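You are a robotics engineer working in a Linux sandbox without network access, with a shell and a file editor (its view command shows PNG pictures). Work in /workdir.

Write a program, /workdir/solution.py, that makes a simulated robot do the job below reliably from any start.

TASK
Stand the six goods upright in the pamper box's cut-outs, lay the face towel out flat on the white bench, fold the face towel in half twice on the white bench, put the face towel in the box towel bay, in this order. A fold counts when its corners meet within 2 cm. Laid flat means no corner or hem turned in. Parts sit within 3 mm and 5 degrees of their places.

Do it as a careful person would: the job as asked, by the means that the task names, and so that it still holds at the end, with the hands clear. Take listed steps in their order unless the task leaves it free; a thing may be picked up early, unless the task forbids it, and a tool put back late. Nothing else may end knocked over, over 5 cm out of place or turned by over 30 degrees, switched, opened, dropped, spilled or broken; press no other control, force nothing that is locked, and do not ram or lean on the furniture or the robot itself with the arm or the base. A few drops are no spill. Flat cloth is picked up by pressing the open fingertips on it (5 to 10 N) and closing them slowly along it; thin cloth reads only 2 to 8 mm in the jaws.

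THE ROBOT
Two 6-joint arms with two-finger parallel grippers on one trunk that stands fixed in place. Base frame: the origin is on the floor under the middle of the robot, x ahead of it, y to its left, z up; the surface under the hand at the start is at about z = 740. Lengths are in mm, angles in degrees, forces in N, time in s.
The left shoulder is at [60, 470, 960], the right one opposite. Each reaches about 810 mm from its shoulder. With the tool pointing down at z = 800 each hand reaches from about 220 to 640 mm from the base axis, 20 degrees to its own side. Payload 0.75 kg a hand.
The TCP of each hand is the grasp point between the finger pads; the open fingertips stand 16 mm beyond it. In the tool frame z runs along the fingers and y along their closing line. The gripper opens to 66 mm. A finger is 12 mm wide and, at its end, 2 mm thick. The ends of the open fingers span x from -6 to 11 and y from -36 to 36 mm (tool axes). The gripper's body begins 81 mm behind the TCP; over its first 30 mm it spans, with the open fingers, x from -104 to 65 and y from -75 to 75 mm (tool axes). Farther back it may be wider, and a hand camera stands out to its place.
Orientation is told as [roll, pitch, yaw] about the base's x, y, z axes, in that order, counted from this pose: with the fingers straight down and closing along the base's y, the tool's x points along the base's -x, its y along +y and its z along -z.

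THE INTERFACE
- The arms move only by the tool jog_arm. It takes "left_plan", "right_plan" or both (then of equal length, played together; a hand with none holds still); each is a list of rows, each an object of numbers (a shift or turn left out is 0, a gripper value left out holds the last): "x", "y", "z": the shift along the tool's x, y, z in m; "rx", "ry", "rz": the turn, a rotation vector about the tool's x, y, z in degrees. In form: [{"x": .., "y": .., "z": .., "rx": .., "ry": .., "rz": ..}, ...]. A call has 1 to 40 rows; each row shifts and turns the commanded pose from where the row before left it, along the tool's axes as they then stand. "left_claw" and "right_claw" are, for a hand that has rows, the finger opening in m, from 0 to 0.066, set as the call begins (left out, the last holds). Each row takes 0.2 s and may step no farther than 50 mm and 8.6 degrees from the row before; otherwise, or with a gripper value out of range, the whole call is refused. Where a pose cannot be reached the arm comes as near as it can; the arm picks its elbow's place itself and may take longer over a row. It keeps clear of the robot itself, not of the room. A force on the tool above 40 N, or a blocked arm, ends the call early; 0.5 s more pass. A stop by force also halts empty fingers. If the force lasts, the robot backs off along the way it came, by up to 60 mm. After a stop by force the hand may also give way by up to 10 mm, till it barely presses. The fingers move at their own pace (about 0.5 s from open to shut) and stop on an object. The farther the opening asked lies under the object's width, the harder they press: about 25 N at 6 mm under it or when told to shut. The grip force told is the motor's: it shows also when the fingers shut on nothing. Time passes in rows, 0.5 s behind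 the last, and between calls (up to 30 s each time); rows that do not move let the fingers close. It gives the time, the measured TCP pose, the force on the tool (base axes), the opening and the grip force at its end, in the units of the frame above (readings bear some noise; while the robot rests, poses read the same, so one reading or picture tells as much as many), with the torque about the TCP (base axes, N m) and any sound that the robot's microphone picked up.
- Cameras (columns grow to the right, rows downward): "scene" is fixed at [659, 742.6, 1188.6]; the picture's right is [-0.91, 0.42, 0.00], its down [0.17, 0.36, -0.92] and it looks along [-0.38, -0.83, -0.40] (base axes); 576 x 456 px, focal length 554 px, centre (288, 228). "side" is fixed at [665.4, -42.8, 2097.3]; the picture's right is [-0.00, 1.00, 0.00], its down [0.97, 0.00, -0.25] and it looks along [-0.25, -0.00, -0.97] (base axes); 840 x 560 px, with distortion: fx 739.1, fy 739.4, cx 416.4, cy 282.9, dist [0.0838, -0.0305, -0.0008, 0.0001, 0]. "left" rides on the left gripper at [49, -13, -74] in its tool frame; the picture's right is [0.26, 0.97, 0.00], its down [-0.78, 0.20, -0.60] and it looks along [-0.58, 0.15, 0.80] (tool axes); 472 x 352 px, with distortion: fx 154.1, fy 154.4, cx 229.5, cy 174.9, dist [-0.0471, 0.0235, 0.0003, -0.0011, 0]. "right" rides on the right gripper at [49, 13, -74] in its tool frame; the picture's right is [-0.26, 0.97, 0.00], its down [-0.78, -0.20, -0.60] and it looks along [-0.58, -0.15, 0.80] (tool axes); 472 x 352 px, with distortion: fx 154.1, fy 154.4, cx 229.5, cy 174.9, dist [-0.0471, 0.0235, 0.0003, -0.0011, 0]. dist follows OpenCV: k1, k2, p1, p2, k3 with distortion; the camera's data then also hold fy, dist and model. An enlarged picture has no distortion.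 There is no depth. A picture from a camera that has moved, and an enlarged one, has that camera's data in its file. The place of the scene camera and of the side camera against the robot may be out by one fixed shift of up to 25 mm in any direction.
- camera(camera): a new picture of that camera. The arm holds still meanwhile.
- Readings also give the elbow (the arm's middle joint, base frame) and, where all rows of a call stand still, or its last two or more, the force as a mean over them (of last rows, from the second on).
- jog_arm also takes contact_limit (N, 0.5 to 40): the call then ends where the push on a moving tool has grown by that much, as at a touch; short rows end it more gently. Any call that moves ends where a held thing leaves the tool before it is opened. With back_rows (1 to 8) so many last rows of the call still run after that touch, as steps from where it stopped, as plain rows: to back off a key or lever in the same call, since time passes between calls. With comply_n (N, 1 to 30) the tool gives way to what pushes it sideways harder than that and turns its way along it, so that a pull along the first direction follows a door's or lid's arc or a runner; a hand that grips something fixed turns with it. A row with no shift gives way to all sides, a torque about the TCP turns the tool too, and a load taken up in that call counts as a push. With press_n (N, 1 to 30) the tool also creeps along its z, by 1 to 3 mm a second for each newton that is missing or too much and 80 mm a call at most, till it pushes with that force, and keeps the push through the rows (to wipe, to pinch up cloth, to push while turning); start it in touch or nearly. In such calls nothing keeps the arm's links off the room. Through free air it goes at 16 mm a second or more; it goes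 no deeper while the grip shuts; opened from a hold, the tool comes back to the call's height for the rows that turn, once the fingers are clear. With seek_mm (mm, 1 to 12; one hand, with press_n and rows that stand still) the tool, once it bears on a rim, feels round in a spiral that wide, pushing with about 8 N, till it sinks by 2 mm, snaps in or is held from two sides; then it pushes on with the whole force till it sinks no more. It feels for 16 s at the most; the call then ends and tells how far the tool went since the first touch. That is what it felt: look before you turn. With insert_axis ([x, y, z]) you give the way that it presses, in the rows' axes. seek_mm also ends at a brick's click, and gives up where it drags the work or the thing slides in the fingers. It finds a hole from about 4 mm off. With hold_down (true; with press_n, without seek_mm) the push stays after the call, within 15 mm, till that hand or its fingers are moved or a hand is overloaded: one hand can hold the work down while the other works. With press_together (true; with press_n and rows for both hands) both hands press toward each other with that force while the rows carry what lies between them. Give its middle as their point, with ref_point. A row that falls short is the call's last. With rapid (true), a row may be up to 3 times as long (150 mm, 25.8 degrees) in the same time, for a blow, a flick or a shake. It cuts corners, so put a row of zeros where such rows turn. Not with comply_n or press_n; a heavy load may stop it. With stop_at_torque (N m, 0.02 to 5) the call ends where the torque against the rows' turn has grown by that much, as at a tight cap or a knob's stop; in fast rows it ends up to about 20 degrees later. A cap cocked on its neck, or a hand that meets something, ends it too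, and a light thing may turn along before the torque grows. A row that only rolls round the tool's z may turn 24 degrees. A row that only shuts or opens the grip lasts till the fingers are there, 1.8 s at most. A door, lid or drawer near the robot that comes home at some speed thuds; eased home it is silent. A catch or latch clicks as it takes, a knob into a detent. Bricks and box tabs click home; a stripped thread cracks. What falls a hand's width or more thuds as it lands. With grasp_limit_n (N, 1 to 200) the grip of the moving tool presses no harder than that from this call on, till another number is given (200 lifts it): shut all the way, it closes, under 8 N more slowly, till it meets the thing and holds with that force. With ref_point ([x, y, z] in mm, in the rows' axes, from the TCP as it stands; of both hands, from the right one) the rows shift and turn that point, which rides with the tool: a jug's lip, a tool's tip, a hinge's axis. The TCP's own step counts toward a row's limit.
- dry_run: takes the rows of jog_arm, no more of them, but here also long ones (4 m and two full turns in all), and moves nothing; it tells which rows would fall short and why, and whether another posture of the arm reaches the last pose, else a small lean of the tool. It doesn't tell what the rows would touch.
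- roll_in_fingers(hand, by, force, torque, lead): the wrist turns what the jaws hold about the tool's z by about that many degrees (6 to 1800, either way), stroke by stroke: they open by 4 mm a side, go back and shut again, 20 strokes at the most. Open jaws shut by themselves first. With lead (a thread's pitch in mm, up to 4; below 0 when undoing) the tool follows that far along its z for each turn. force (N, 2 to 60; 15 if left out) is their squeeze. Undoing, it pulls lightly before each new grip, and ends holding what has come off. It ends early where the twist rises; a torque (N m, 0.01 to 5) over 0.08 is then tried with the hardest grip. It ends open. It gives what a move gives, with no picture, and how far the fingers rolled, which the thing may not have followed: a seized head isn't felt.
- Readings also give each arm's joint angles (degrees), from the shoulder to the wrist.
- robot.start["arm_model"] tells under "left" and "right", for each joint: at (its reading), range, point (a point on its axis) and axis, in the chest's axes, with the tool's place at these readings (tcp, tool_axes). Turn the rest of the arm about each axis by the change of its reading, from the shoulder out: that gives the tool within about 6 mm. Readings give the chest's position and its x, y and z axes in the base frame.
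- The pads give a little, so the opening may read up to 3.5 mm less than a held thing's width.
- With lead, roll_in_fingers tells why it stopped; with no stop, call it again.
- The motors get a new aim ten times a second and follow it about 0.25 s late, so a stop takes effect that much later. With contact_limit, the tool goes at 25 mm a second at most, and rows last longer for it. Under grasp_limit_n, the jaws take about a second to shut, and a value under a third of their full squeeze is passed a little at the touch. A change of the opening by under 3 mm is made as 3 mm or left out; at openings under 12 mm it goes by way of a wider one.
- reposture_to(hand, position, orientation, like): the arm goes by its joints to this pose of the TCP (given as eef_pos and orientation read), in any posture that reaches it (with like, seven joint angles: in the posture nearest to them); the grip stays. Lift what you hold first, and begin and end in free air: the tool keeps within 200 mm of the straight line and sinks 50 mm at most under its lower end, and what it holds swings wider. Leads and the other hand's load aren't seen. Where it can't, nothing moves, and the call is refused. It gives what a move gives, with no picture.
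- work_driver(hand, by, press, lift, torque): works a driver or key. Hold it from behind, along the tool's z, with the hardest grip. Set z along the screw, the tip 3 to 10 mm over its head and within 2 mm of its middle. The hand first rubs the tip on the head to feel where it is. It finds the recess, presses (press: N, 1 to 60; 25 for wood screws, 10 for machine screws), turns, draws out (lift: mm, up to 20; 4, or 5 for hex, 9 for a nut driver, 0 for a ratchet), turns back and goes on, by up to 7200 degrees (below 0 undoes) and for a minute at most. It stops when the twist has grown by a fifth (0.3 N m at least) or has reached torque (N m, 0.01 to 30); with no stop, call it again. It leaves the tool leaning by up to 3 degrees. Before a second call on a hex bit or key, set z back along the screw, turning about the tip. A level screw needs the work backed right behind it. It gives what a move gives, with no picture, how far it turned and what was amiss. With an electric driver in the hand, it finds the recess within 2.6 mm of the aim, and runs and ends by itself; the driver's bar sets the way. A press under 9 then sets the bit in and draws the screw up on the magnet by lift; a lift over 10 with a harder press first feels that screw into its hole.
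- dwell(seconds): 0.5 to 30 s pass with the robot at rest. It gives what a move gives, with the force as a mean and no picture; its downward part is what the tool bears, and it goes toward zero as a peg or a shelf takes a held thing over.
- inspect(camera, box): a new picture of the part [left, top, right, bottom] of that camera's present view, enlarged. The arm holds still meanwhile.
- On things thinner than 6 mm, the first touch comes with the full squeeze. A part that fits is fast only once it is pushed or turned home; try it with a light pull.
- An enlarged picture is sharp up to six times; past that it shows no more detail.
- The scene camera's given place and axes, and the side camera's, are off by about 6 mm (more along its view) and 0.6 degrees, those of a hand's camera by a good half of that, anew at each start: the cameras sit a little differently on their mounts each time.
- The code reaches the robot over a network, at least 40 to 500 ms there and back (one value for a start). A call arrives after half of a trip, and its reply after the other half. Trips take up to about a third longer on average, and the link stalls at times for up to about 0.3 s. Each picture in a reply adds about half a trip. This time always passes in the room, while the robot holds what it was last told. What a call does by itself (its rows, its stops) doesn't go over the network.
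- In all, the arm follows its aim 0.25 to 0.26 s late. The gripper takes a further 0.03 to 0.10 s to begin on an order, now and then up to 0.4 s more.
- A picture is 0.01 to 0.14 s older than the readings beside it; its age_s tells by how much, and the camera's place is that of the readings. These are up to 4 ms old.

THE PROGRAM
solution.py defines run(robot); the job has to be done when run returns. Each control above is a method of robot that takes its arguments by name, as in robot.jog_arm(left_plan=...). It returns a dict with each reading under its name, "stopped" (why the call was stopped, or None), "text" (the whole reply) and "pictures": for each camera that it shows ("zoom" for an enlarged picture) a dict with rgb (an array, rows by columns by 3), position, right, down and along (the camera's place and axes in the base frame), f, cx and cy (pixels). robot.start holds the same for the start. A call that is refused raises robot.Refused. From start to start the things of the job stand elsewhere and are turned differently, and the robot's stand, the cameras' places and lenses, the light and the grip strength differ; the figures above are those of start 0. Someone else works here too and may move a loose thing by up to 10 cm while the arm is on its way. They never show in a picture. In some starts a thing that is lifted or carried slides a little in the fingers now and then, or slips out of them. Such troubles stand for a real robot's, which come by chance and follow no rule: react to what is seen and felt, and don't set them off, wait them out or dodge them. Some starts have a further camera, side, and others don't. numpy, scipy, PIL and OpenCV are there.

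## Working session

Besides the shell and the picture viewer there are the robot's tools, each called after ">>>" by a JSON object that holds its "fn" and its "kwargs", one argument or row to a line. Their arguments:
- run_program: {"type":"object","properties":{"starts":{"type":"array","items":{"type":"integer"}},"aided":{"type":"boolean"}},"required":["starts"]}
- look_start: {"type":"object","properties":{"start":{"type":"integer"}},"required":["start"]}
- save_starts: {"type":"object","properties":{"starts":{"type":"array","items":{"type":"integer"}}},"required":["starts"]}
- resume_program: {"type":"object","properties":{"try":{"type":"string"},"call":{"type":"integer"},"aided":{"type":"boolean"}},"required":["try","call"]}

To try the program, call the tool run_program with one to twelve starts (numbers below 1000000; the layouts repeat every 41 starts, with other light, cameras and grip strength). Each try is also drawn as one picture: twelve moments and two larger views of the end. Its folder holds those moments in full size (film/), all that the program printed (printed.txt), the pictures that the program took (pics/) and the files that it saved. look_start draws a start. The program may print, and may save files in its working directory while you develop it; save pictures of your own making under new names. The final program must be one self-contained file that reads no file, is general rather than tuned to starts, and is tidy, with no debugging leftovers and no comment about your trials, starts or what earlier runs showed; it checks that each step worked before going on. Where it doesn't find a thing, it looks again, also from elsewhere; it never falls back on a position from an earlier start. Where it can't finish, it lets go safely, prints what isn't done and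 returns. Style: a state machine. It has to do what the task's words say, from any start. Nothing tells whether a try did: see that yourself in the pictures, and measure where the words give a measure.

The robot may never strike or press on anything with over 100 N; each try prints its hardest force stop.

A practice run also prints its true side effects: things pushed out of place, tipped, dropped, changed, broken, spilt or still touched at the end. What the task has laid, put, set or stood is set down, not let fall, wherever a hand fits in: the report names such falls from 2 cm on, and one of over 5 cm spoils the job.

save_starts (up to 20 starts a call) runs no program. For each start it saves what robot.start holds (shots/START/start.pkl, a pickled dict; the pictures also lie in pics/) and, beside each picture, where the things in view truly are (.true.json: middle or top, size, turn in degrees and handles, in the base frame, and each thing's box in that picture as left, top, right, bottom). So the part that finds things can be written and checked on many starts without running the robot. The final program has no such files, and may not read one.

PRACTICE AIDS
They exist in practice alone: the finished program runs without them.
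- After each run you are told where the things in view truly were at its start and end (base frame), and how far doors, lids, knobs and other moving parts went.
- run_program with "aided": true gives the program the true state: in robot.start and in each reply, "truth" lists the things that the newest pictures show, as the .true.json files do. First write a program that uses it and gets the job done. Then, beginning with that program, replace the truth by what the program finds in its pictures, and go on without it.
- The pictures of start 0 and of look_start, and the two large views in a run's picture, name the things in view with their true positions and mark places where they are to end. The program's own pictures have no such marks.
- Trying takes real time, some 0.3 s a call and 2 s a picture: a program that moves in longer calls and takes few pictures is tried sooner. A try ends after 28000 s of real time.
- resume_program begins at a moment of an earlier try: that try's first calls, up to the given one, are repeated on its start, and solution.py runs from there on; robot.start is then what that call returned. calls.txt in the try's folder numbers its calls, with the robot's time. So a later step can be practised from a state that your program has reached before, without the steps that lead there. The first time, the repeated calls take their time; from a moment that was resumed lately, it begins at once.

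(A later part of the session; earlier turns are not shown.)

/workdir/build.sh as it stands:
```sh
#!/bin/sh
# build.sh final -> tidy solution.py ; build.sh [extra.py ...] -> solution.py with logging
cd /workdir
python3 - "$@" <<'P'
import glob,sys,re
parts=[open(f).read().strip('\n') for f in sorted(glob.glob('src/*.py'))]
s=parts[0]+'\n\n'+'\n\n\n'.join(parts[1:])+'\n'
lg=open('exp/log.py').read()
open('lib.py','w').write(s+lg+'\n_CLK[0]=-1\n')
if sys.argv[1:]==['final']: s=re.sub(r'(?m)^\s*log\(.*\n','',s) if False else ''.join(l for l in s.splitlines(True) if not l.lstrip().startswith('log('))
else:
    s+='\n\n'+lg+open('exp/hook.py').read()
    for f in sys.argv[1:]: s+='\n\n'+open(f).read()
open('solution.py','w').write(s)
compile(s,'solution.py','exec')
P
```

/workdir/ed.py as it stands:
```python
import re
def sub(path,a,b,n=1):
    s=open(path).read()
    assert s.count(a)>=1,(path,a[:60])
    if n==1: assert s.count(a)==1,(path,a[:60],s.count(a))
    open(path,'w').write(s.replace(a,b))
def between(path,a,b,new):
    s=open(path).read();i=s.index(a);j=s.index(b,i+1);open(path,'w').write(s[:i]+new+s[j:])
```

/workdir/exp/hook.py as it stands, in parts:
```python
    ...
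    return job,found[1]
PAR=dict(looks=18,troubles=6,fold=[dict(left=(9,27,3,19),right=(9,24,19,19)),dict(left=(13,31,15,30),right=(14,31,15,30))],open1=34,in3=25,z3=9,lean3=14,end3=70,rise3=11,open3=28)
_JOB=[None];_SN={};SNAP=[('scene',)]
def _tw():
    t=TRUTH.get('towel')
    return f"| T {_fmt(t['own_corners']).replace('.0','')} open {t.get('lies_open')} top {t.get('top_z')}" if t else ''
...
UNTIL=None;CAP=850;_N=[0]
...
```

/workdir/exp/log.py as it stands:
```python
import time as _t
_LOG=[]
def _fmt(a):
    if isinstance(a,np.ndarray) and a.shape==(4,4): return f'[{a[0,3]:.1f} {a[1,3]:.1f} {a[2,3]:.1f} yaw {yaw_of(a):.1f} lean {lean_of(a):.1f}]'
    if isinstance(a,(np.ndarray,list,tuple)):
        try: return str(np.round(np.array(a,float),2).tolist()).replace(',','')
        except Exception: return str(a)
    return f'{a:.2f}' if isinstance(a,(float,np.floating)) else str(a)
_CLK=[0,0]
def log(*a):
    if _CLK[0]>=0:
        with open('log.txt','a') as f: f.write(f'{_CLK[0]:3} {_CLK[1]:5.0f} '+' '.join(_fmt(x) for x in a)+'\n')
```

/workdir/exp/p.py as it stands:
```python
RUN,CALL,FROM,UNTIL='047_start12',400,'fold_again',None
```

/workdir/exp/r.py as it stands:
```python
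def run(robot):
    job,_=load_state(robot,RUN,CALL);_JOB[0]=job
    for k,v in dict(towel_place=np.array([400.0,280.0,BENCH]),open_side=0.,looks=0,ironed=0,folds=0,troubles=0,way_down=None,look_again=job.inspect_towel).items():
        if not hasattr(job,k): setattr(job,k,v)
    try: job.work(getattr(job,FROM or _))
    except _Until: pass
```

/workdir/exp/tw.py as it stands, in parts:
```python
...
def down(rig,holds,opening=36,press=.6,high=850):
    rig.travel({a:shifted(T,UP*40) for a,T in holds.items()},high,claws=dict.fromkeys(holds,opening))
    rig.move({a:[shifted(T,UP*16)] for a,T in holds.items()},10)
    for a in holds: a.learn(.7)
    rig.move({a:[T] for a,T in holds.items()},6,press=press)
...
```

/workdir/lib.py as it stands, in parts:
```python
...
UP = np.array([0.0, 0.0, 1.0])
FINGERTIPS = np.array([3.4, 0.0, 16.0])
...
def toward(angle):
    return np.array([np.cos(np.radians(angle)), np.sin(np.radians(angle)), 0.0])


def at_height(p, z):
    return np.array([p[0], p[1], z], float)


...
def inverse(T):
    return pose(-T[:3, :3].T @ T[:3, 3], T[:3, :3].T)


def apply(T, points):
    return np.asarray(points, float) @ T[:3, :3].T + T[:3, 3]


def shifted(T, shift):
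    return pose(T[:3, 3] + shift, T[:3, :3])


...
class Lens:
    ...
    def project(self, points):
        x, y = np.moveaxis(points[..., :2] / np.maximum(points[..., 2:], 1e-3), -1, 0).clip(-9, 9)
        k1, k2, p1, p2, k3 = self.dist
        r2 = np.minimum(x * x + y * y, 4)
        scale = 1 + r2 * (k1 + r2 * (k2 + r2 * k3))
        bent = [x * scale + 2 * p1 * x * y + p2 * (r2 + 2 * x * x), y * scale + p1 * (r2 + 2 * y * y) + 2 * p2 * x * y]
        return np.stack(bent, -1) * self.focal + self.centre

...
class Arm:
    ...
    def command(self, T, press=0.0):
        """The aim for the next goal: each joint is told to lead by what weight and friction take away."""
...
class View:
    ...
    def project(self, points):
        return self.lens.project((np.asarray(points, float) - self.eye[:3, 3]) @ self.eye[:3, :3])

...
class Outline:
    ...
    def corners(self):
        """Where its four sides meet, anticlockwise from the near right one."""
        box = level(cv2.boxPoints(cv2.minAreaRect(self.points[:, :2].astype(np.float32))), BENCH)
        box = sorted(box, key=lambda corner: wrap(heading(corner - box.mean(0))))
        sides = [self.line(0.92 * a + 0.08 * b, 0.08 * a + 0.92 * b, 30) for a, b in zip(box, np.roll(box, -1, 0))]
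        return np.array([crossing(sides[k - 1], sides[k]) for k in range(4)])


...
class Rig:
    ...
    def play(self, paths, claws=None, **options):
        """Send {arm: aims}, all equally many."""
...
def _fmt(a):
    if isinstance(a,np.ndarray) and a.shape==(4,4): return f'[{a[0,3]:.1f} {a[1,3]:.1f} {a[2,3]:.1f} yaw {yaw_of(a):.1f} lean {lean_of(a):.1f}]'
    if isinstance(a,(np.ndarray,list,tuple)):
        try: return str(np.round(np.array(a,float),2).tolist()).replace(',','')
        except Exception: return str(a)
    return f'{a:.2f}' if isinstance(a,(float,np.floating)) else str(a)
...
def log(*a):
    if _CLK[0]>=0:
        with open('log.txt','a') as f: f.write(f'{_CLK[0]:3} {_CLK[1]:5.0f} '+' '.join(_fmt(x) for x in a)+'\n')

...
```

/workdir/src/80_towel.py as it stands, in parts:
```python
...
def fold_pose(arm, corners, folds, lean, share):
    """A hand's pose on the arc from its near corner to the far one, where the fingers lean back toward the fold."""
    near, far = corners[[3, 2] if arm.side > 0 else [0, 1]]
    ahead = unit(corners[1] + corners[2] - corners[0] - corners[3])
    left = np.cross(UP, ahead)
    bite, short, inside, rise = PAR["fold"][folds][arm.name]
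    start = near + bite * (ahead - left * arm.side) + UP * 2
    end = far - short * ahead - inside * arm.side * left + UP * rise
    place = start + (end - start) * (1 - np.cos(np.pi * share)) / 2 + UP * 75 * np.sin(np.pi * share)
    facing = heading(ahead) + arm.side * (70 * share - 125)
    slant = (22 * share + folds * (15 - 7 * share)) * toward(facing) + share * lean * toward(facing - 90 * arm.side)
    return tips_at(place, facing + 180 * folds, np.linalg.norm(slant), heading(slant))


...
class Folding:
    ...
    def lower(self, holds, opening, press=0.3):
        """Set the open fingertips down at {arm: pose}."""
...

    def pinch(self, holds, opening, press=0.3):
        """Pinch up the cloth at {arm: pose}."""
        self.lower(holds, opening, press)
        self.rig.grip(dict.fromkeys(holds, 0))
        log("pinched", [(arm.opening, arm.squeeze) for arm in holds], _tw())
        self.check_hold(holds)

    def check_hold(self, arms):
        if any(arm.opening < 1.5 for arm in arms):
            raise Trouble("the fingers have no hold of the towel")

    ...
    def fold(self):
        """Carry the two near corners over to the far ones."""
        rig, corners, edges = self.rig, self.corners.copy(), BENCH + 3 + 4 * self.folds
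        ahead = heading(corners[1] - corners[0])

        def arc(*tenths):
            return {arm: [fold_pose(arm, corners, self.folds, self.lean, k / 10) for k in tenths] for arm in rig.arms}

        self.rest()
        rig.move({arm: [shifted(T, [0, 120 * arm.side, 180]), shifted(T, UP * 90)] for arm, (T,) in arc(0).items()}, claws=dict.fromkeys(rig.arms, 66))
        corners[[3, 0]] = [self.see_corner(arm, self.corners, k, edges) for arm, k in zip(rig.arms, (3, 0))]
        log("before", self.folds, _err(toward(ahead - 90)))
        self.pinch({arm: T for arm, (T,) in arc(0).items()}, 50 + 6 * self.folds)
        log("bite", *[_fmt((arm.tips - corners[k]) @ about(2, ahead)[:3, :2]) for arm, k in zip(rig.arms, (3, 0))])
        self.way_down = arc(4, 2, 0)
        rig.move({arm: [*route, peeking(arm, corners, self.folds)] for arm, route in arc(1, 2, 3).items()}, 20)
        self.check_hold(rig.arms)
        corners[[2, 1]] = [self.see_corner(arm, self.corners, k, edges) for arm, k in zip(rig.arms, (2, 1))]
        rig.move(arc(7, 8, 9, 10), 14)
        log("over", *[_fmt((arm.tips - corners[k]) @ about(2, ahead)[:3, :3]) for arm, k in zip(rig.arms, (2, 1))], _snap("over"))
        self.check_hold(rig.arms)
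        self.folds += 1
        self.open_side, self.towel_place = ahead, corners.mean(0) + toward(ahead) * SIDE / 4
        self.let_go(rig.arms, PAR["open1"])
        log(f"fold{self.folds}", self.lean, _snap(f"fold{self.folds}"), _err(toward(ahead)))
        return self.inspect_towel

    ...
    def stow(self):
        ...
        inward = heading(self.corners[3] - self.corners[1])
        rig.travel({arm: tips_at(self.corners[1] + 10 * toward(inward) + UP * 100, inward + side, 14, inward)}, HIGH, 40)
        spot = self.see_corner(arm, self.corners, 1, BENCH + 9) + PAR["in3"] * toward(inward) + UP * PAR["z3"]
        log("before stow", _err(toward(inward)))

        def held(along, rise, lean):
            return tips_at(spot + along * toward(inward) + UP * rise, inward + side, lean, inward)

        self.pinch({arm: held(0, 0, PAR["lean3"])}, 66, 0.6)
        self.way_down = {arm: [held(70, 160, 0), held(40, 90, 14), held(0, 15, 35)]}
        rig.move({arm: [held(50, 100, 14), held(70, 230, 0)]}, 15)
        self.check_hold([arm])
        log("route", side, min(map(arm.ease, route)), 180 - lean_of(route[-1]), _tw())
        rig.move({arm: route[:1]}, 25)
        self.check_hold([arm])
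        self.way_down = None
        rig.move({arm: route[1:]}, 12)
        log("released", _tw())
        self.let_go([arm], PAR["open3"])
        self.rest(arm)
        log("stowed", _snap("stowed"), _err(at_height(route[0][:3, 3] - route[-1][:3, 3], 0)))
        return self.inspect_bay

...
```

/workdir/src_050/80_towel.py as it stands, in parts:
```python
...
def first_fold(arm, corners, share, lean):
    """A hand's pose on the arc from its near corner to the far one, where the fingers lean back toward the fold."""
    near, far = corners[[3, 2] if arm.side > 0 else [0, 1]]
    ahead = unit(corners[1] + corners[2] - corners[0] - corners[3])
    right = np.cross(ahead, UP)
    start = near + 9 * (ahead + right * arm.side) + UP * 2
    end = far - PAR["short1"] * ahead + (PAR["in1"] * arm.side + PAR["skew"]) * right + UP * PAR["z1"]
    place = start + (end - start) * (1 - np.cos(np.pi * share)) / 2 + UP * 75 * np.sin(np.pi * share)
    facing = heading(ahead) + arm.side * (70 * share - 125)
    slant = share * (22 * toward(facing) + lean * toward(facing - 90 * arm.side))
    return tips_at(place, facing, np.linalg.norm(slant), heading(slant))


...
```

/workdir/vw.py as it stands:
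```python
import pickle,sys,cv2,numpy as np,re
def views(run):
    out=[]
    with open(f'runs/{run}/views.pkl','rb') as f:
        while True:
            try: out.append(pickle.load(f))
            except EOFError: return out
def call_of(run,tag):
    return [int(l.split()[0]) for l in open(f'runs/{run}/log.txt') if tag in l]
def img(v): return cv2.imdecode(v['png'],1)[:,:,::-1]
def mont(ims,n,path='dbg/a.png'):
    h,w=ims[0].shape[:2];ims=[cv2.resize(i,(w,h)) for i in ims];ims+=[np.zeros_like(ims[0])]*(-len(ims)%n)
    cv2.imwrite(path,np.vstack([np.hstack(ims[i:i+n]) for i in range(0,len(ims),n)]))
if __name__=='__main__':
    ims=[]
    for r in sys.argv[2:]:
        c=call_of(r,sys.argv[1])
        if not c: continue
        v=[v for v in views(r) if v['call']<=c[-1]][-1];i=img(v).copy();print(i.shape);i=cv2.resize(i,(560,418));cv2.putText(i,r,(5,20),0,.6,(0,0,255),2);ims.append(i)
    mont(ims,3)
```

```bash
cd /workdir && mkdir -p src_051 && cp src/*.py exp/hook.py src_051/ && python3 - <<'EOF'
from ed import *
p='src/80_towel.py'
sub(p,'''    bite, short, inside, rise = PAR["fold"][folds][arm.name]
''','''    bite, short, inside, rise = PAR["fold"][folds][arm.name]
    lean = share * lean - (1 - share) * PAR["lean0"][folds]
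''')
sub(p,'''+ share * lean * toward(facing - 90 * arm.side)''','''+ lean * toward(facing - 90 * arm.side)''')
between(p,'    def pinch(self','    def check_hold','''    def pinch(self, holds, opening, press=0.3, sweep=0.0):
        """Pinch up the cloth at {arm: pose}; with sweep the outer finger comes to the inner one, which holds the layers down."""
        def opened(T, share):
            outward = T[:3, 1] * np.sign(T[:3, 1] @ (T[:3, 3] - self.outline.middle))
            return shifted(T, (sweep * at_height(outward, 0) + UP * abs(outward[2])) * share * opening / 2)

        self.lower({arm: opened(T, 1) for arm, T in holds.items()}, opening, press)
        log("jaws", _jaws(holds))
        for share in PAR["steps"] if sweep else (0,):
            aims = {arm: [arm.command(opened(T, share), press)] * 3 for arm, T in holds.items()}
            self.rig.play(aims, dict.fromkeys(holds, opening * share))
            log("jaws", [arm.opening for arm in holds], *[_fmt(arm.tips - apply(T, FINGERTIPS)) for arm, T in holds.items()], _jaws(holds))
        log("pinched", [(arm.opening, arm.squeeze) for arm in holds], _tw())
        self.check_hold(holds)

''')
sub(p,'''arc(0).items()}, 50 + 6 * self.folds)''','''arc(0).items()}, PAR["wide"][self.folds], 0.3, PAR["sweep"][self.folds])''')
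sub(p,'''        self.check_hold(rig.arms)
        corners[[2, 1]]''','''        self.check_hold(rig.arms)
        log("jaws", _jaws(rig.arms))
        corners[[2, 1]]''')
sub(p,'''        log("over", *''','''        log("jaws", _jaws(rig.arms))
        log("over", *''')
sub(p,'''PAR["lean3"])}, 66, 0.6)''','''PAR["lean3"])}, 66, 0.6, PAR["sweep"][2])''')
h='exp/hook.py'
sub(h,'''open1=34,''','''lean0=(0,10),wide=(50,56),sweep=(0,1,0),steps=(0.65,0.3,0),open1=34,''')
open(h,'a').write('''JAWS=False
def _jaws(arms):
    if not JAWS: return ''
    rig=_JOB[0].rig
    for arm in arms:
        if arm.name not in JAWS: continue
        px=arm.lens.project(apply(inverse(arm.camera),FINGERTIPS+[[0,-55,-25],[0,55,-25],[0,-55,25],[0,55,25]]));c=px.mean(0)
        z=rig.robot.inspect(camera=arm.name,box=[int(c[0]-100),int(c[1]-85),int(c[0]+100),int(min(c[1]+65,350))])['pictures']['zoom']
        _SN['j']=_SN.get('j',0)+1;cv2.imwrite(f"j{_SN['j']:02}_{arm.name}.jpg",np.asarray(z['rgb'])[:,:,::-1])
    return ''
''')
open('exp/p.py','w').write("RUN,CALL,FROM,UNTIL='051_start20',360,'fold','inspect_towel'\nJAWS=('right','left')\nPAR['fold'][1]=dict(left=(22,31,15,30),right=(24,31,15,30))\n")
open('jaws.py','w').write('''import cv2,glob,sys,numpy as np
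from vw import mont
r=sorted(glob.glob('runs/'+sys.argv[1]+'*'))
ims=[]
for d in r:
  for n in ('right','left'):
    fs=sorted(glob.glob(d+f'/**/j*_{n}.jpg',recursive=True))
    if not fs: continue
    row=[cv2.resize(cv2.imread(f),(280,210)) for f in fs][-7:];ims+=row+[np.zeros_like(row[0])]*(7-len(row))
  fs=sorted(glob.glob(d+'/**/s*_fold*.jpg',recursive=True)+glob.glob(d+'/**/s*_stowed.jpg',recursive=True))
  if fs: ims[-1]=cv2.resize(cv2.imread(fs[-1]),(280,210))
mont(ims,7)
''')
EOF
./build.sh exp/r.py exp/p.py
```

```text
(no output)
```

>>> {"fn": "resume_program", "kwargs": {
  "try": "051_start20",
  "call": 360,
  "aided": true
}}

```text
start 20: the program ran to its end; ended at 710 s after 12 calls; force stops 0; side effects: none; picture: runs/052_start20/film.png
truly, at the start (base frame, mm): pamper box middle [508.0, -58.0, 760.0], turned -92.0 degrees; lip balm middle [567.0, -204.0, 773.0], turned -146.0 degrees; guest soap middle [486.0, -251.0, 764.0], turned -152.0 degrees; salts tube middle [417.0, -306.0, 784.0], turned -52.0 degrees; butter tin middle [278.0, -445.0, 761.0], turned -144.0 degrees; bath oil bottle middle [359.0, -255.0, 781.0], turned 133.0 degrees; beeswax candle middle [504.0, -501.0, 764.0], turned 175.0 degrees; face towel middle [395.0, 289.0, 761.0], its own corners [[463.0, 307.0, 757.0], [410.0, 246.0, 742.0], [475.0, 262.0, 743.0], [291.0, 392.0, 743.0]], 24% lying open; white bench top [540.0, 10.0, 740.0], turned -90.0 degrees; box towel bay top [443.0, -56.0, 744.0], turned -92.0 degrees
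truly, at the end (base frame, mm): pamper box middle [584.0, -404.0, 760.0], turned -90.0 degrees; lip balm middle [648.0, -337.0, 787.0], turned -109.0 degrees; guest soap middle [649.0, -401.0, 778.0], turned -90.0 degrees; salts tube middle [649.0, -468.0, 798.0], turned -45.0 degrees; butter tin middle [710.0, -342.0, 775.0], turned 178.0 degrees; bath oil bottle middle [710.0, -403.0, 795.0], turned -180.0 degrees; beeswax candle middle [712.0, -464.0, 778.0], turned -149.0 degrees; face towel middle [425.0, 16.0, 746.0], its own corners [[580.0, -34.0, 754.0], [295.0, -65.0, 760.0], [284.0, -66.0, 744.0], [577.0, -42.0, 743.0]], 51% lying open; white bench top [540.0, 10.0, 740.0], turned -90.0 degrees; box towel bay top [519.0, -404.0, 744.0], turned -90.0 degrees
```

```bash
cd /workdir && cut -c1-250 runs/052*/log.txt | sed 's/| T .*open/| open/' && python3 jaws.py 052
```

```text
360   684 == fold 
364   699 corner left 3 [562.49 106.0 740.0] [-3.29 4.15 0.0]
365   699 corner right 0 [266.37 77.13 740.0] [-2.3 -0.68 0.0]
365   699 before 1 ERR(right,left) [-11.04 0.2] [-3.85 -7.63]
368   704 TROUBLE a pose is out of reach
368   704 == recover Traceback (most recent call last):
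  File "/workdir/jaws.py", line 12, in <module>
    mont(ims,7)
    ~~~~^^^^^^^
  File "/workdir/vw.py", line 12, in mont
    h,w=ims[0].shape[:2];ims=[cv2.resize(i,(w,h)) for i in ims];ims+=[np.zeros_like(ims[0])]*(-len(ims)%n)
        ~~~^^^
IndexError: list index out of range
```

View /workdir/dbg/a.png

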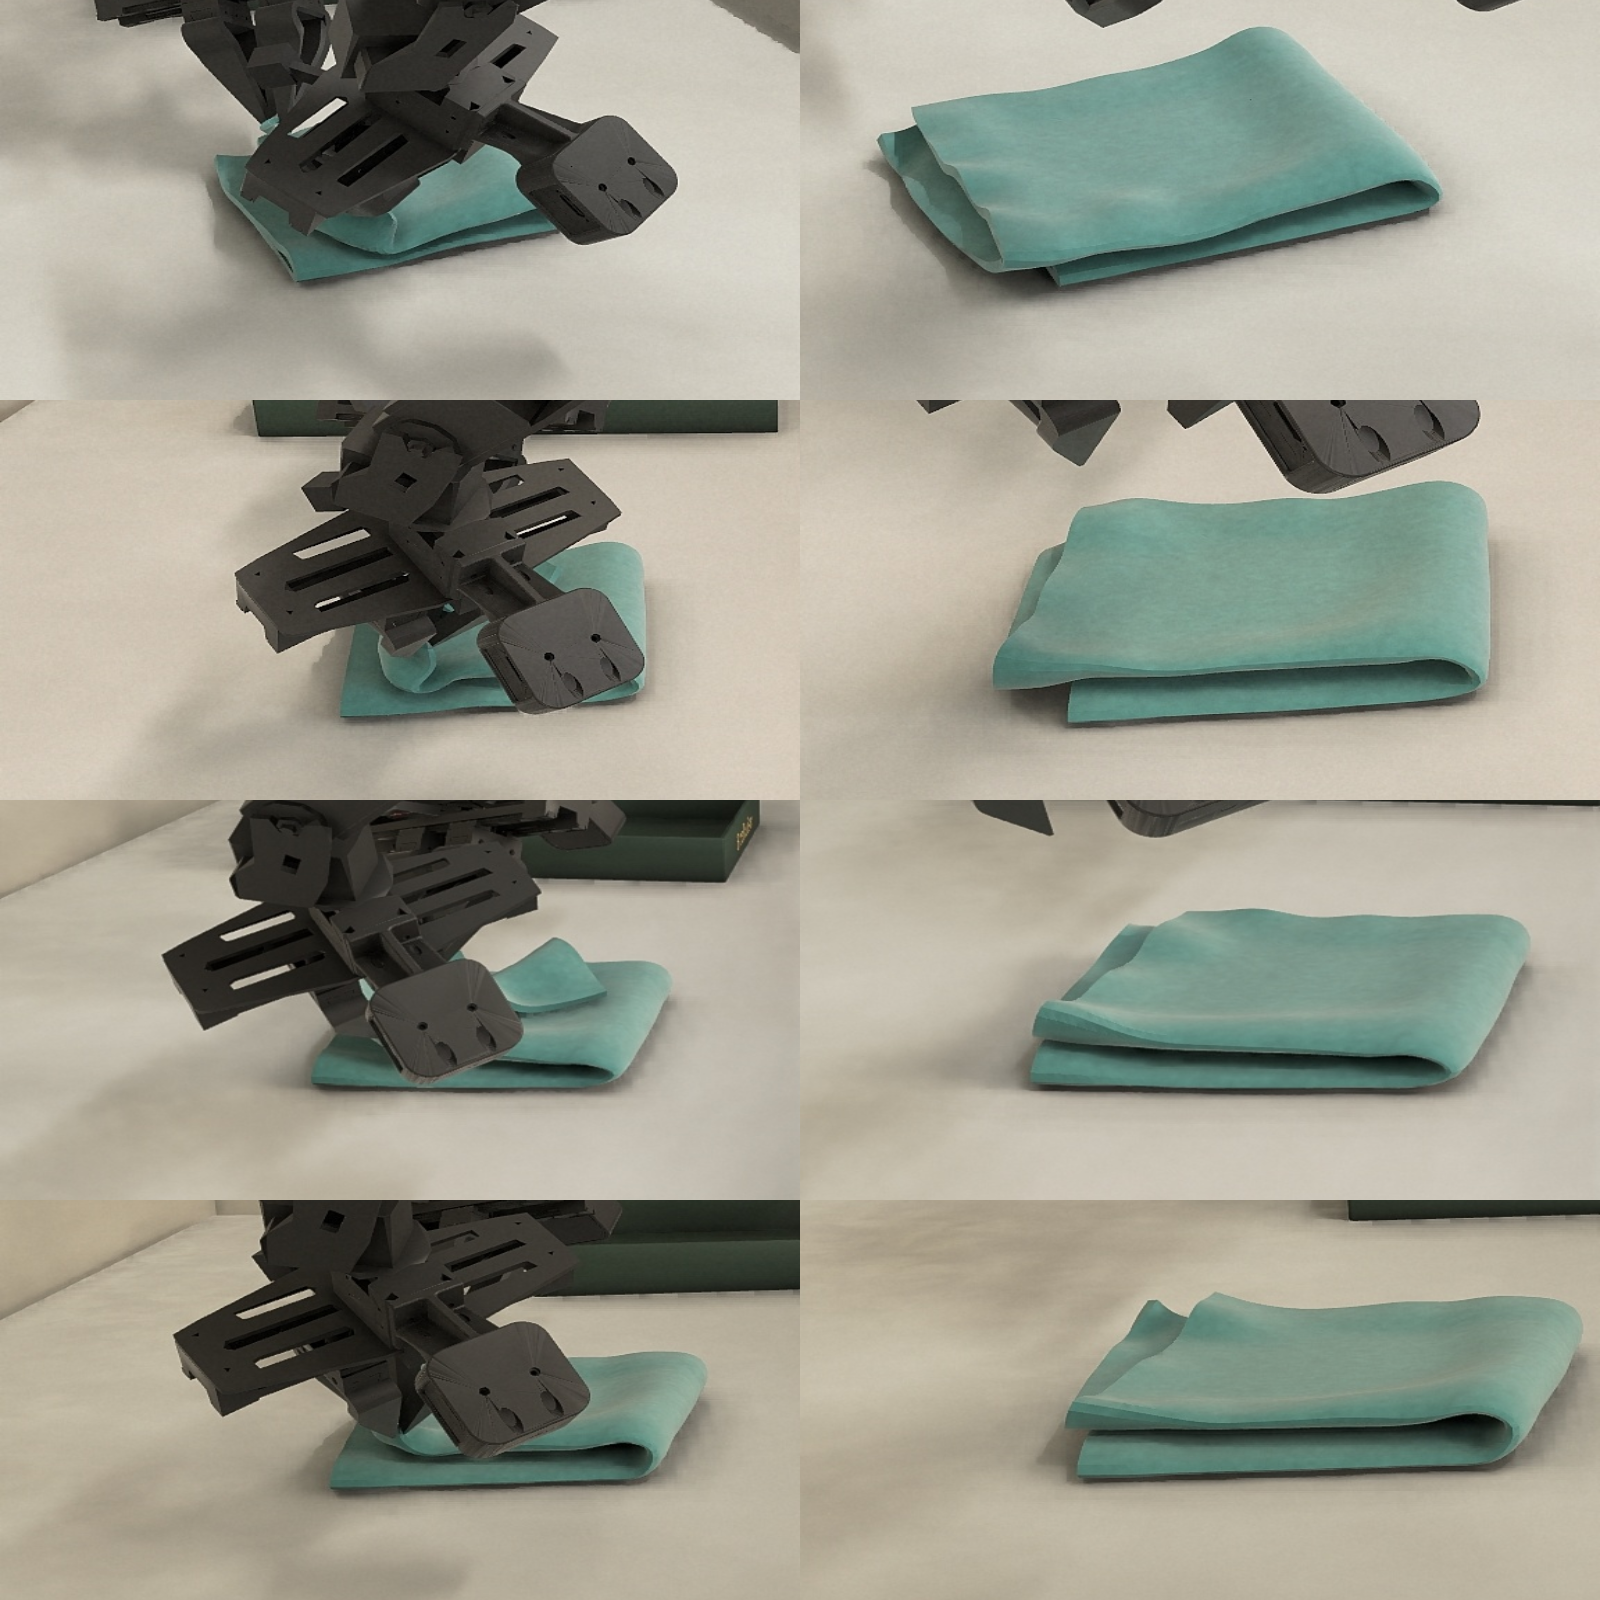

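```bash
cd /workdir && sed -i "s/360,'fold',/360,None,/" exp/p.py && ./build.sh exp/r.py exp/p.py && cat > show.sh <<'EOF'
#!/bin/sh
cd /workdir; r=$(ls runs | tail -1 | cut -c1-3); cut -c1-250 runs/$r*/log.txt | sed 's/| T .*open/| open/' | grep -vE "jaws $|== |corner"; python3 jaws.py ${1:-$r}
EOF
chmod +x show.sh
```

```text
(no output)
```

>>> {"fn": "resume_program", "kwargs": {
  "try": "051_start20",
  "call": 360,
  "aided": true
}}

```text
start 20: the program ran to its end; ended at 715 s after 31 calls; force stops 0; side effects: none; picture: runs/053_start20/film.png
truly, at the start (base frame, mm): pamper box middle [508.0, -58.0, 760.0], turned -92.0 degrees; lip balm middle [567.0, -204.0, 773.0], turned -146.0 degrees; guest soap middle [486.0, -251.0, 764.0], turned -152.0 degrees; salts tube middle [417.0, -306.0, 784.0], turned -52.0 degrees; butter tin middle [278.0, -445.0, 761.0], turned -144.0 degrees; bath oil bottle middle [359.0, -255.0, 781.0], turned 133.0 degrees; beeswax candle middle [504.0, -501.0, 764.0], turned 175.0 degrees; face towel middle [395.0, 289.0, 761.0], its own corners [[463.0, 307.0, 757.0], [410.0, 246.0, 742.0], [475.0, 262.0, 743.0], [291.0, 392.0, 743.0]], 24% lying open; white bench top [540.0, 10.0, 740.0], turned -90.0 degrees; box towel bay top [443.0, -56.0, 744.0], turned -92.0 degrees
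truly, at the end (base frame, mm): pamper box middle [584.0, -404.0, 760.0], turned -90.0 degrees; lip balm middle [648.0, -337.0, 787.0], turned -109.0 degrees; guest soap middle [649.0, -401.0, 778.0], turned -90.0 degrees; salts tube middle [649.0, -468.0, 798.0], turned -45.0 degrees; butter tin middle [710.0, -342.0, 775.0], turned 178.0 degrees; bath oil bottle middle [710.0, -403.0, 795.0], turned -180.0 degrees; beeswax candle middle [712.0, -464.0, 778.0], turned -149.0 degrees; face towel middle [496.0, 21.0, 752.0], its own corners [[579.0, -35.0, 754.0], [574.0, -44.0, 755.0], [559.0, -37.0, 762.0], [576.0, -42.0, 743.0]], 27% lying open; white bench top [540.0, 10.0, 740.0], turned -90.0 degrees; box towel bay top [519.0, -404.0, 744.0], turned -90.0 degrees
```

```bash
cd /workdir && ./show.sh
```

```text
364   692 before 1 ERR(right,left) [-0.03 11.05] [-7.7 3.69]
367   697 down ('left', '[-1.01 -0.11 -0.71]', '[-1.1 2.3 9.2]') ('right', '[-1.72 -1.85 -2.01]', '[-4.8 -7.1 10.0]')
372   699 jaws [36.5 36.1] [-19.11 7.77 2.36] [-13.28 -9.66 2.66] 
375   700 jaws [16.3 17.1] [-8.05 1.01 2.33] [-5.57 -2.22 1.91] 
378   702 jaws [3.0 6.1] [-0.35 -4.76 2.75] [0.95 4.22 2.37] 
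378   702 pinched [[3.0 28.6] [6.1 5.0]] | open 0.48 top 766.0
378   702 bite [21.3 -26.64] [25.25 28.2]
388   710 over [-33.01 -17.72 29.99] [-31.19 17.7 28.89] | open 0.27 top 783.0
391   715 fold2 16 | open 0.27 top 774.0 SPREAD 20.1 3:[0.0 0.0] 0:[4.0 7.0] 1:[-2.0 -2.0] 2:[-16.0 6.0] z [ 3. 14. 15. 22.]
```

View /workdir/dbg/a.png

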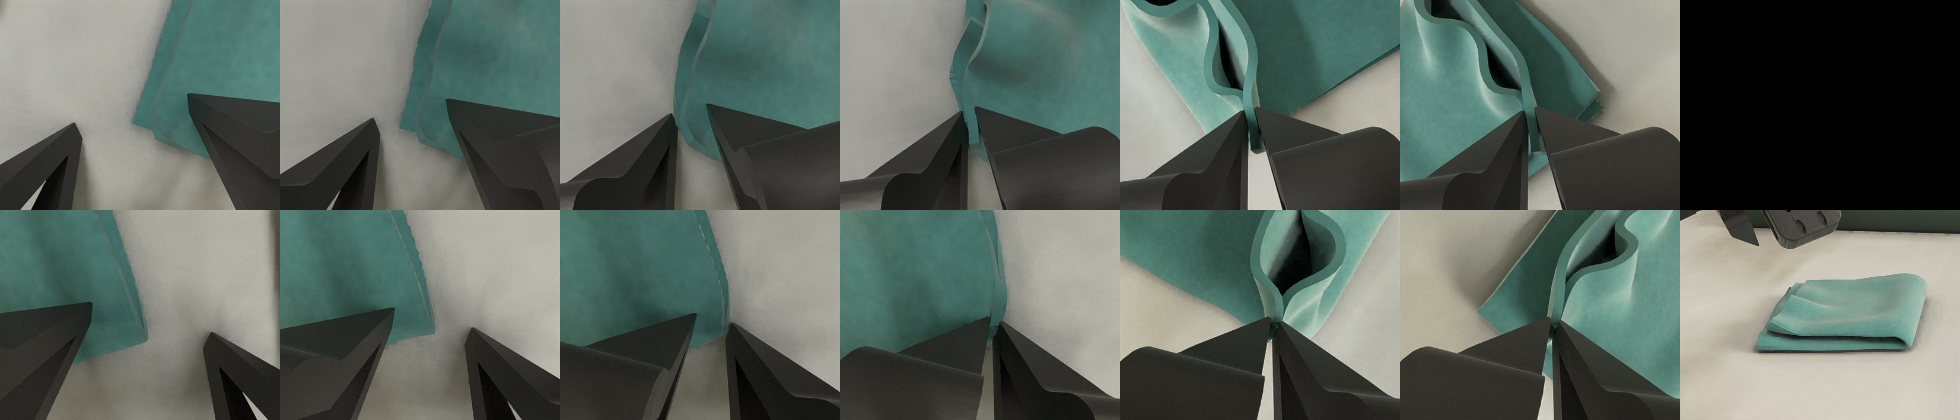

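```bash
cd /workdir && python3 - <<'EOF'
from ed import *
p='src/80_towel.py'
sub(p,'''        self.check_hold([arm])
        log("route",''','''        self.check_hold([arm])
        log("jaws", _jaws([arm]))
        log("route",''')
sub(p,'''        log("released", _tw())''','''        log("released", _jaws([arm]), _tw())''')
open('exp/p.py','w').write("RUN,CALL,FROM,UNTIL='051_start20',360,None,'inspect_bay'\nJAWS=('right',)\nPAR['fold'][1]=dict(left=(22,25,15,30),right=(24,23,15,30))\nPAR.update(sweep=(0,1,1),in3=42,z3=3)\n")
sub('jaws.py','[-7:];ims+=row+[np.zeros_like(row[0])]*(7-len(row))','[-6:];ims+=row+[np.zeros_like(row[0])]*(7-len(row))')
EOF
./build.sh exp/r.py exp/p.py
```

```text
(no output)
```

>>> {"fn": "resume_program", "kwargs": {
  "try": "051_start20",
  "call": 360,
  "aided": true
}}

```text
start 20: the program ran to its end; ended at 826 s after 76 calls; force stops 0; side effects: none; picture: runs/054_start20/film.png
truly, at the start (base frame, mm): pamper box middle [508.0, -58.0, 760.0], turned -92.0 degrees; lip balm middle [567.0, -204.0, 773.0], turned -146.0 degrees; guest soap middle [486.0, -251.0, 764.0], turned -152.0 degrees; salts tube middle [417.0, -306.0, 784.0], turned -52.0 degrees; butter tin middle [278.0, -445.0, 761.0], turned -144.0 degrees; bath oil bottle middle [359.0, -255.0, 781.0], turned 133.0 degrees; beeswax candle middle [504.0, -501.0, 764.0], turned 175.0 degrees; face towel middle [395.0, 289.0, 761.0], its own corners [[463.0, 307.0, 757.0], [410.0, 246.0, 742.0], [475.0, 262.0, 743.0], [291.0, 392.0, 743.0]], 24% lying open; white bench top [540.0, 10.0, 740.0], turned -90.0 degrees; box towel bay top [443.0, -56.0, 744.0], turned -92.0 degrees
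truly, at the end (base frame, mm): pamper box middle [584.0, -404.0, 760.0], turned -90.0 degrees; lip balm middle [648.0, -337.0, 787.0], turned -109.0 degrees; guest soap middle [649.0, -401.0, 778.0], turned -90.0 degrees; salts tube middle [649.0, -468.0, 798.0], turned -45.0 degrees; butter tin middle [710.0, -342.0, 775.0], turned 178.0 degrees; bath oil bottle middle [710.0, -403.0, 795.0], turned -180.0 degrees; beeswax candle middle [712.0, -464.0, 778.0], turned -149.0 degrees; face towel middle [514.0, -396.0, 759.0], its own corners [[462.0, -481.0, 757.0], [448.0, -486.0, 763.0], [447.0, -477.0, 767.0], [430.0, -316.0, 783.0]], 29% lying open; white bench top [540.0, 10.0, 740.0], turned -90.0 degrees; box towel bay top [519.0, -404.0, 744.0], turned -90.0 degrees
```

```bash
cd /workdir && ./show.sh | grep -vE "towel|shape|dragged"
```

```text
364   692 before 1 ERR(right,left) [-0.03 11.05] [-7.7 3.69]
367   697 down ('left', '[-1.08 0.6 -0.7]', '[-2.0 4.4 11.8]') ('right', '[-1.37 -0.62 -1.89]', '[-2.1 -2.5 7.6]')
370   698 jaws [36.5 36.9] [-19.97 7.79 2.37] [-13.03 -9.86 1.84] 
372   700 jaws [16.3 16.7] [-8.05 0.93 2.63] [-5.25 -2.46 1.84] 
374   702 jaws [3.4 4.2] [0.17 -4.56 2.51] [1.33 4.45 2.59] 
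374   702 pinched [[3.4 31.9] [4.2 31.6]] | open 0.48 top 769.0
374   702 bite [21.84 -26.49] [25.64 28.39]
382   709 over [-26.77 -17.38 30.25] [-24.63 18.54 29.14] | open 0.27 top 784.0
385   714 fold2 8 | open 0.27 top 775.0 SPREAD 19.2 3:[0.0 0.0] 0:[4.0 7.0] 1:[8.0 -4.0] 2:[-8.0 7.0] z [ 3. 13. 19. 24.]
398   759 down ('left', '[-1.1 0.35 -5.53]', '[0.7 -0.6 3.9]')
415   792 box [4.11 -0.95 -0.99 -0.01 0.03 0.22] 0.83 250
417   796 before stow SPREAD 19.9 3:[0.0 0.0] 0:[2.0 -8.0] 1:[-7.0 -2.0] 2:[12.0 4.0] z [ 3. 13. 19. 24.]
420   801 down ('right', '[-2.63 -0.13 -3.67]', '[-4.9 -3.5 7.6]')
423   802 jaws [42.9] [1.57 -22.44 3.44] 
425   804 jaws [20.1] [4.99 -10.7 4.06] 
427   805 jaws [6.5] [7.18 0.13 4.62] 
427   805 pinched [[6.5 19.6]] | open 0.26 top 772.0
429   809 route -90 13.52 40.00 | open 0.15 top 999.0
432   818 released  | open 0.27 top 811.0
436   826 stowed | open 0.29 top 810.0 ERR(right,left) [-13.44 6.36] [5.65 7.07]
```

View /workdir/dbg/a.png

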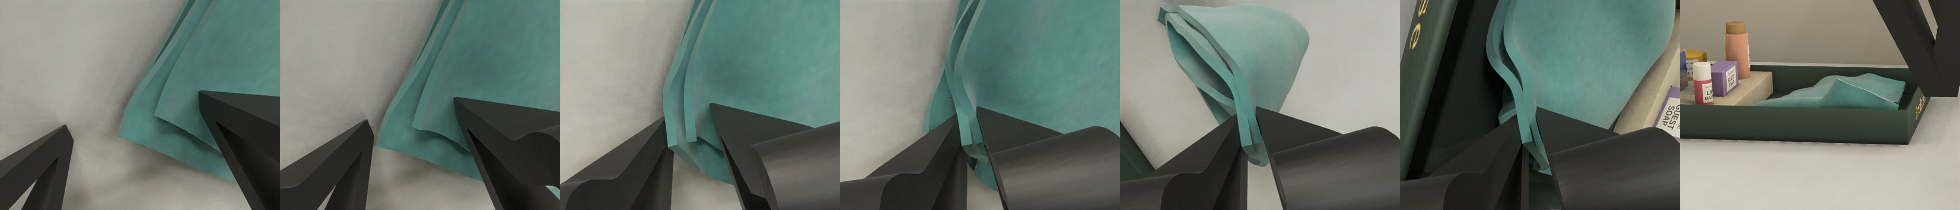

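```bash
cd /workdir && cat > exp/p.py <<'EOF'
RUN,CALL,FROM,UNTIL='051_start20',360,None,'inspect_bay'
JAWS=('right',)
PAR['fold'][1]=dict(left=(22,25,15,30),right=(24,23,15,30))
PAR.update(sweep=(0,1,1),in3=44,z3=2,lean3=28,lean0=(0,13))
EOF
./build.sh exp/r.py exp/p.py
```

```text
(no output)
```

>>> {"fn": "resume_program", "kwargs": {
  "try": "051_start20",
  "call": 360,
  "aided": true
}}

```text
start 20: the program ran to its end; ended at 826 s after 76 calls; force stops 0; side effects: none; picture: runs/055_start20/film.png
truly, at the start (base frame, mm): pamper box middle [508.0, -58.0, 760.0], turned -92.0 degrees; lip balm middle [567.0, -204.0, 773.0], turned -146.0 degrees; guest soap middle [486.0, -251.0, 764.0], turned -152.0 degrees; salts tube middle [417.0, -306.0, 784.0], turned -52.0 degrees; butter tin middle [278.0, -445.0, 761.0], turned -144.0 degrees; bath oil bottle middle [359.0, -255.0, 781.0], turned 133.0 degrees; beeswax candle middle [504.0, -501.0, 764.0], turned 175.0 degrees; face towel middle [395.0, 289.0, 761.0], its own corners [[463.0, 307.0, 757.0], [410.0, 246.0, 742.0], [475.0, 262.0, 743.0], [291.0, 392.0, 743.0]], 24% lying open; white bench top [540.0, 10.0, 740.0], turned -90.0 degrees; box towel bay top [443.0, -56.0, 744.0], turned -92.0 degrees
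truly, at the end (base frame, mm): pamper box middle [584.0, -404.0, 760.0], turned -90.0 degrees; lip balm middle [648.0, -337.0, 787.0], turned -109.0 degrees; guest soap middle [649.0, -401.0, 778.0], turned -90.0 degrees; salts tube middle [649.0, -468.0, 798.0], turned -45.0 degrees; butter tin middle [710.0, -342.0, 775.0], turned 178.0 degrees; bath oil bottle middle [710.0, -403.0, 795.0], turned -180.0 degrees; beeswax candle middle [712.0, -464.0, 778.0], turned -149.0 degrees; face towel middle [512.0, -385.0, 760.0], its own corners [[441.0, -472.0, 749.0], [428.0, -463.0, 754.0], [437.0, -448.0, 761.0], [427.0, -281.0, 770.0]], 33% lying open; white bench top [540.0, 10.0, 740.0], turned -90.0 degrees; box towel bay top [519.0, -404.0, 744.0], turned -90.0 degrees
```

```bash
cd /workdir && ./show.sh | grep -vE "towel|shape|dragged"
```

```text
364   692 before 1 ERR(right,left) [-0.03 11.05] [-7.7 3.69]
367   697 down ('left', '[-1.2 1.69 -0.82]', '[-2.6 5.2 10.7]') ('right', '[-1.56 -1.02 -1.99]', '[-2.2 -3.1 8.3]')
370   698 jaws [36.5 36.9] [-18.54 8.32 3.3] [-14.17 -10.23 2.5] 
372   700 jaws [16.3 16.7] [-6.93 2.65 2.43] [-4.66 -3.0 1.75] 
374   701 jaws [3.0 5.3] [0.71 -3.86 2.58] [1.68 3.83 2.33] 
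374   701 pinched [[3.0 28.7] [5.3 4.1]] | open 0.48 top 769.0
374   701 bite [22.42 -25.85] [25.95 27.73]
382   709 over [-26.19 -16.31 29.64] [-22.79 14.5 27.67] | open 0.27 top 781.0
385   714 fold2 8 | open 0.27 top 772.0 SPREAD 15.2 3:[0.0 0.0] 0:[4.0 7.0] 1:[4.0 -2.0] 2:[-10.0 5.0] z [ 3. 14. 20. 23.]
398   757 down ('left', '[-1.88 -0.35 -5.93]', '[1.8 -0.2 2.9]')
415   791 box [3.97 -1.26 -0.96 0.04 0.1 0.2] 0.83 260
417   795 before stow SPREAD 17.5 3:[0.0 0.0] 0:[3.0 -7.0] 1:[-4.0 -1.0] 2:[12.0 6.0] z [ 3. 14. 21. 23.]
420   800 down ('right', '[-1.36 -1.83 -2.1]', '[-7.9 -6.6 13.1]')
423   801 jaws [42.9] [3.89 -22.95 8.07] 
425   803 jaws [20.1] [3.65 -8.83 4.84] 
427   804 jaws [8.0] [6.24 1.62 5.02] 
427   804 pinched [[8.0 21.0]] | open 0.25 top 768.0
429   809 route -90 13.58 40.00 | open 0.16 top 1000.0
432   818 released  | open 0.32 top 796.0
436   825 stowed | open 0.33 top 795.0 ERR(right,left) [-2.84 15.55]
```

View /workdir/dbg/a.png

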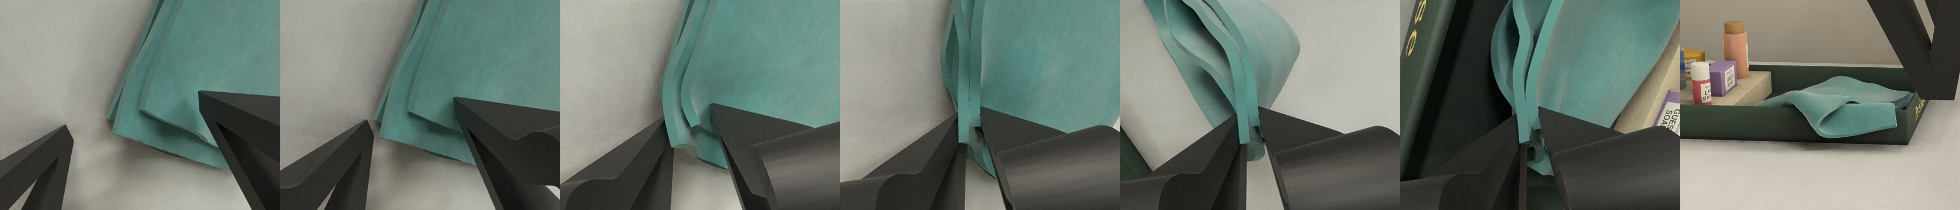

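```bash
cd /workdir && c=$(grep "== stow" runs/055_start20/log.txt | awk '{print $1}') && echo $c && cat > exp/p.py <<EOF
RUN,CALL,FROM,UNTIL='055_start20',$c,None,'inspect_bay'
JAWS=('right',)
PAR.update(sweep=(0,1,1),in3=58,z3=2,lean3=20,lean0=(0,13))
EOF
./build.sh exp/r.py exp/p.py; grep "== " runs/055_start20/log.txt; tail -3 runs/055_start20/calls.txt | cut -c1-100
```

```text
413
360   684 == bring_half 
360   684 == fold 
385   714 == inspect_towel 
394   746 == bring_quarter 
406   768 == inspect_towel 
413   787 == bring_quarter 
413   787 == stow 
434 821.9 s jog_arm
435 825.4 s jog_arm
436 825.5 s inspect
```

>>> {"fn": "resume_program", "kwargs": {
  "try": "055_start20",
  "call": 413,
  "aided": true
}}

```text
start 20: the program ran to its end; ended at 826 s after 24 calls; force stops 0; side effects: none; picture: runs/056_start20/film.png
truly, at the start (base frame, mm): pamper box middle [508.0, -58.0, 760.0], turned -92.0 degrees; lip balm middle [567.0, -204.0, 773.0], turned -146.0 degrees; guest soap middle [486.0, -251.0, 764.0], turned -152.0 degrees; salts tube middle [417.0, -306.0, 784.0], turned -52.0 degrees; butter tin middle [278.0, -445.0, 761.0], turned -144.0 degrees; bath oil bottle middle [359.0, -255.0, 781.0], turned 133.0 degrees; beeswax candle middle [504.0, -501.0, 764.0], turned 175.0 degrees; face towel middle [395.0, 289.0, 761.0], its own corners [[463.0, 307.0, 757.0], [410.0, 246.0, 742.0], [475.0, 262.0, 743.0], [291.0, 392.0, 743.0]], 24% lying open; white bench top [540.0, 10.0, 740.0], turned -90.0 degrees; box towel bay top [443.0, -56.0, 744.0], turned -92.0 degrees
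truly, at the end (base frame, mm): pamper box middle [584.0, -404.0, 760.0], turned -90.0 degrees; lip balm middle [648.0, -337.0, 787.0], turned -109.0 degrees; guest soap middle [649.0, -401.0, 778.0], turned -90.0 degrees; salts tube middle [649.0, -468.0, 798.0], turned -45.0 degrees; butter tin middle [710.0, -342.0, 775.0], turned 178.0 degrees; bath oil bottle middle [710.0, -403.0, 795.0], turned -180.0 degrees; beeswax candle middle [712.0, -464.0, 778.0], turned -149.0 degrees; face towel middle [504.0, -414.0, 756.0], its own corners [[433.0, -491.0, 756.0], [434.0, -484.0, 764.0], [434.0, -471.0, 771.0], [428.0, -476.0, 747.0]], 26% lying open; white bench top [540.0, 10.0, 740.0], turned -90.0 degrees; box towel bay top [519.0, -404.0, 744.0], turned -90.0 degrees
```

```bash
cd /workdir && ./show.sh | grep -vE "towel|shape|dragged"
```

```text
415   791 box [4.0 -0.98 -0.8 0.03 0.02 0.21] 0.84 254
417   795 before stow SPREAD 17.5 3:[0.0 0.0] 0:[3.0 -7.0] 1:[-4.0 -1.0] 2:[12.0 6.0] z [ 3. 14. 21. 23.]
420   800 down ('right', '[-2.42 -2.83 -2.55]', '[-5.9 -4.7 12.9]')
423   801 jaws [42.9] [2.1 -21.54 4.93] 
425   803 jaws [19.0] [3.88 -6.44 4.48] 
427   804 jaws [9.5] [5.76 1.84 4.43] 
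427   804 pinched [[9.5 31.3]] | open 0.25 top 779.0
429   809 route -90 13.52 40.00 | open 0.12 top 1010.0
432   818 released  | open 0.24 top 802.0
437   825 stowed | open 0.26 top 773.0 SPREAD 20.0 3:[0.0 0.0] 0:[-7.0 -14.0] 1:[-1.0 -10.0] 2:[8.0 -1.0] z [ 7. 16. 24. 31.]
```

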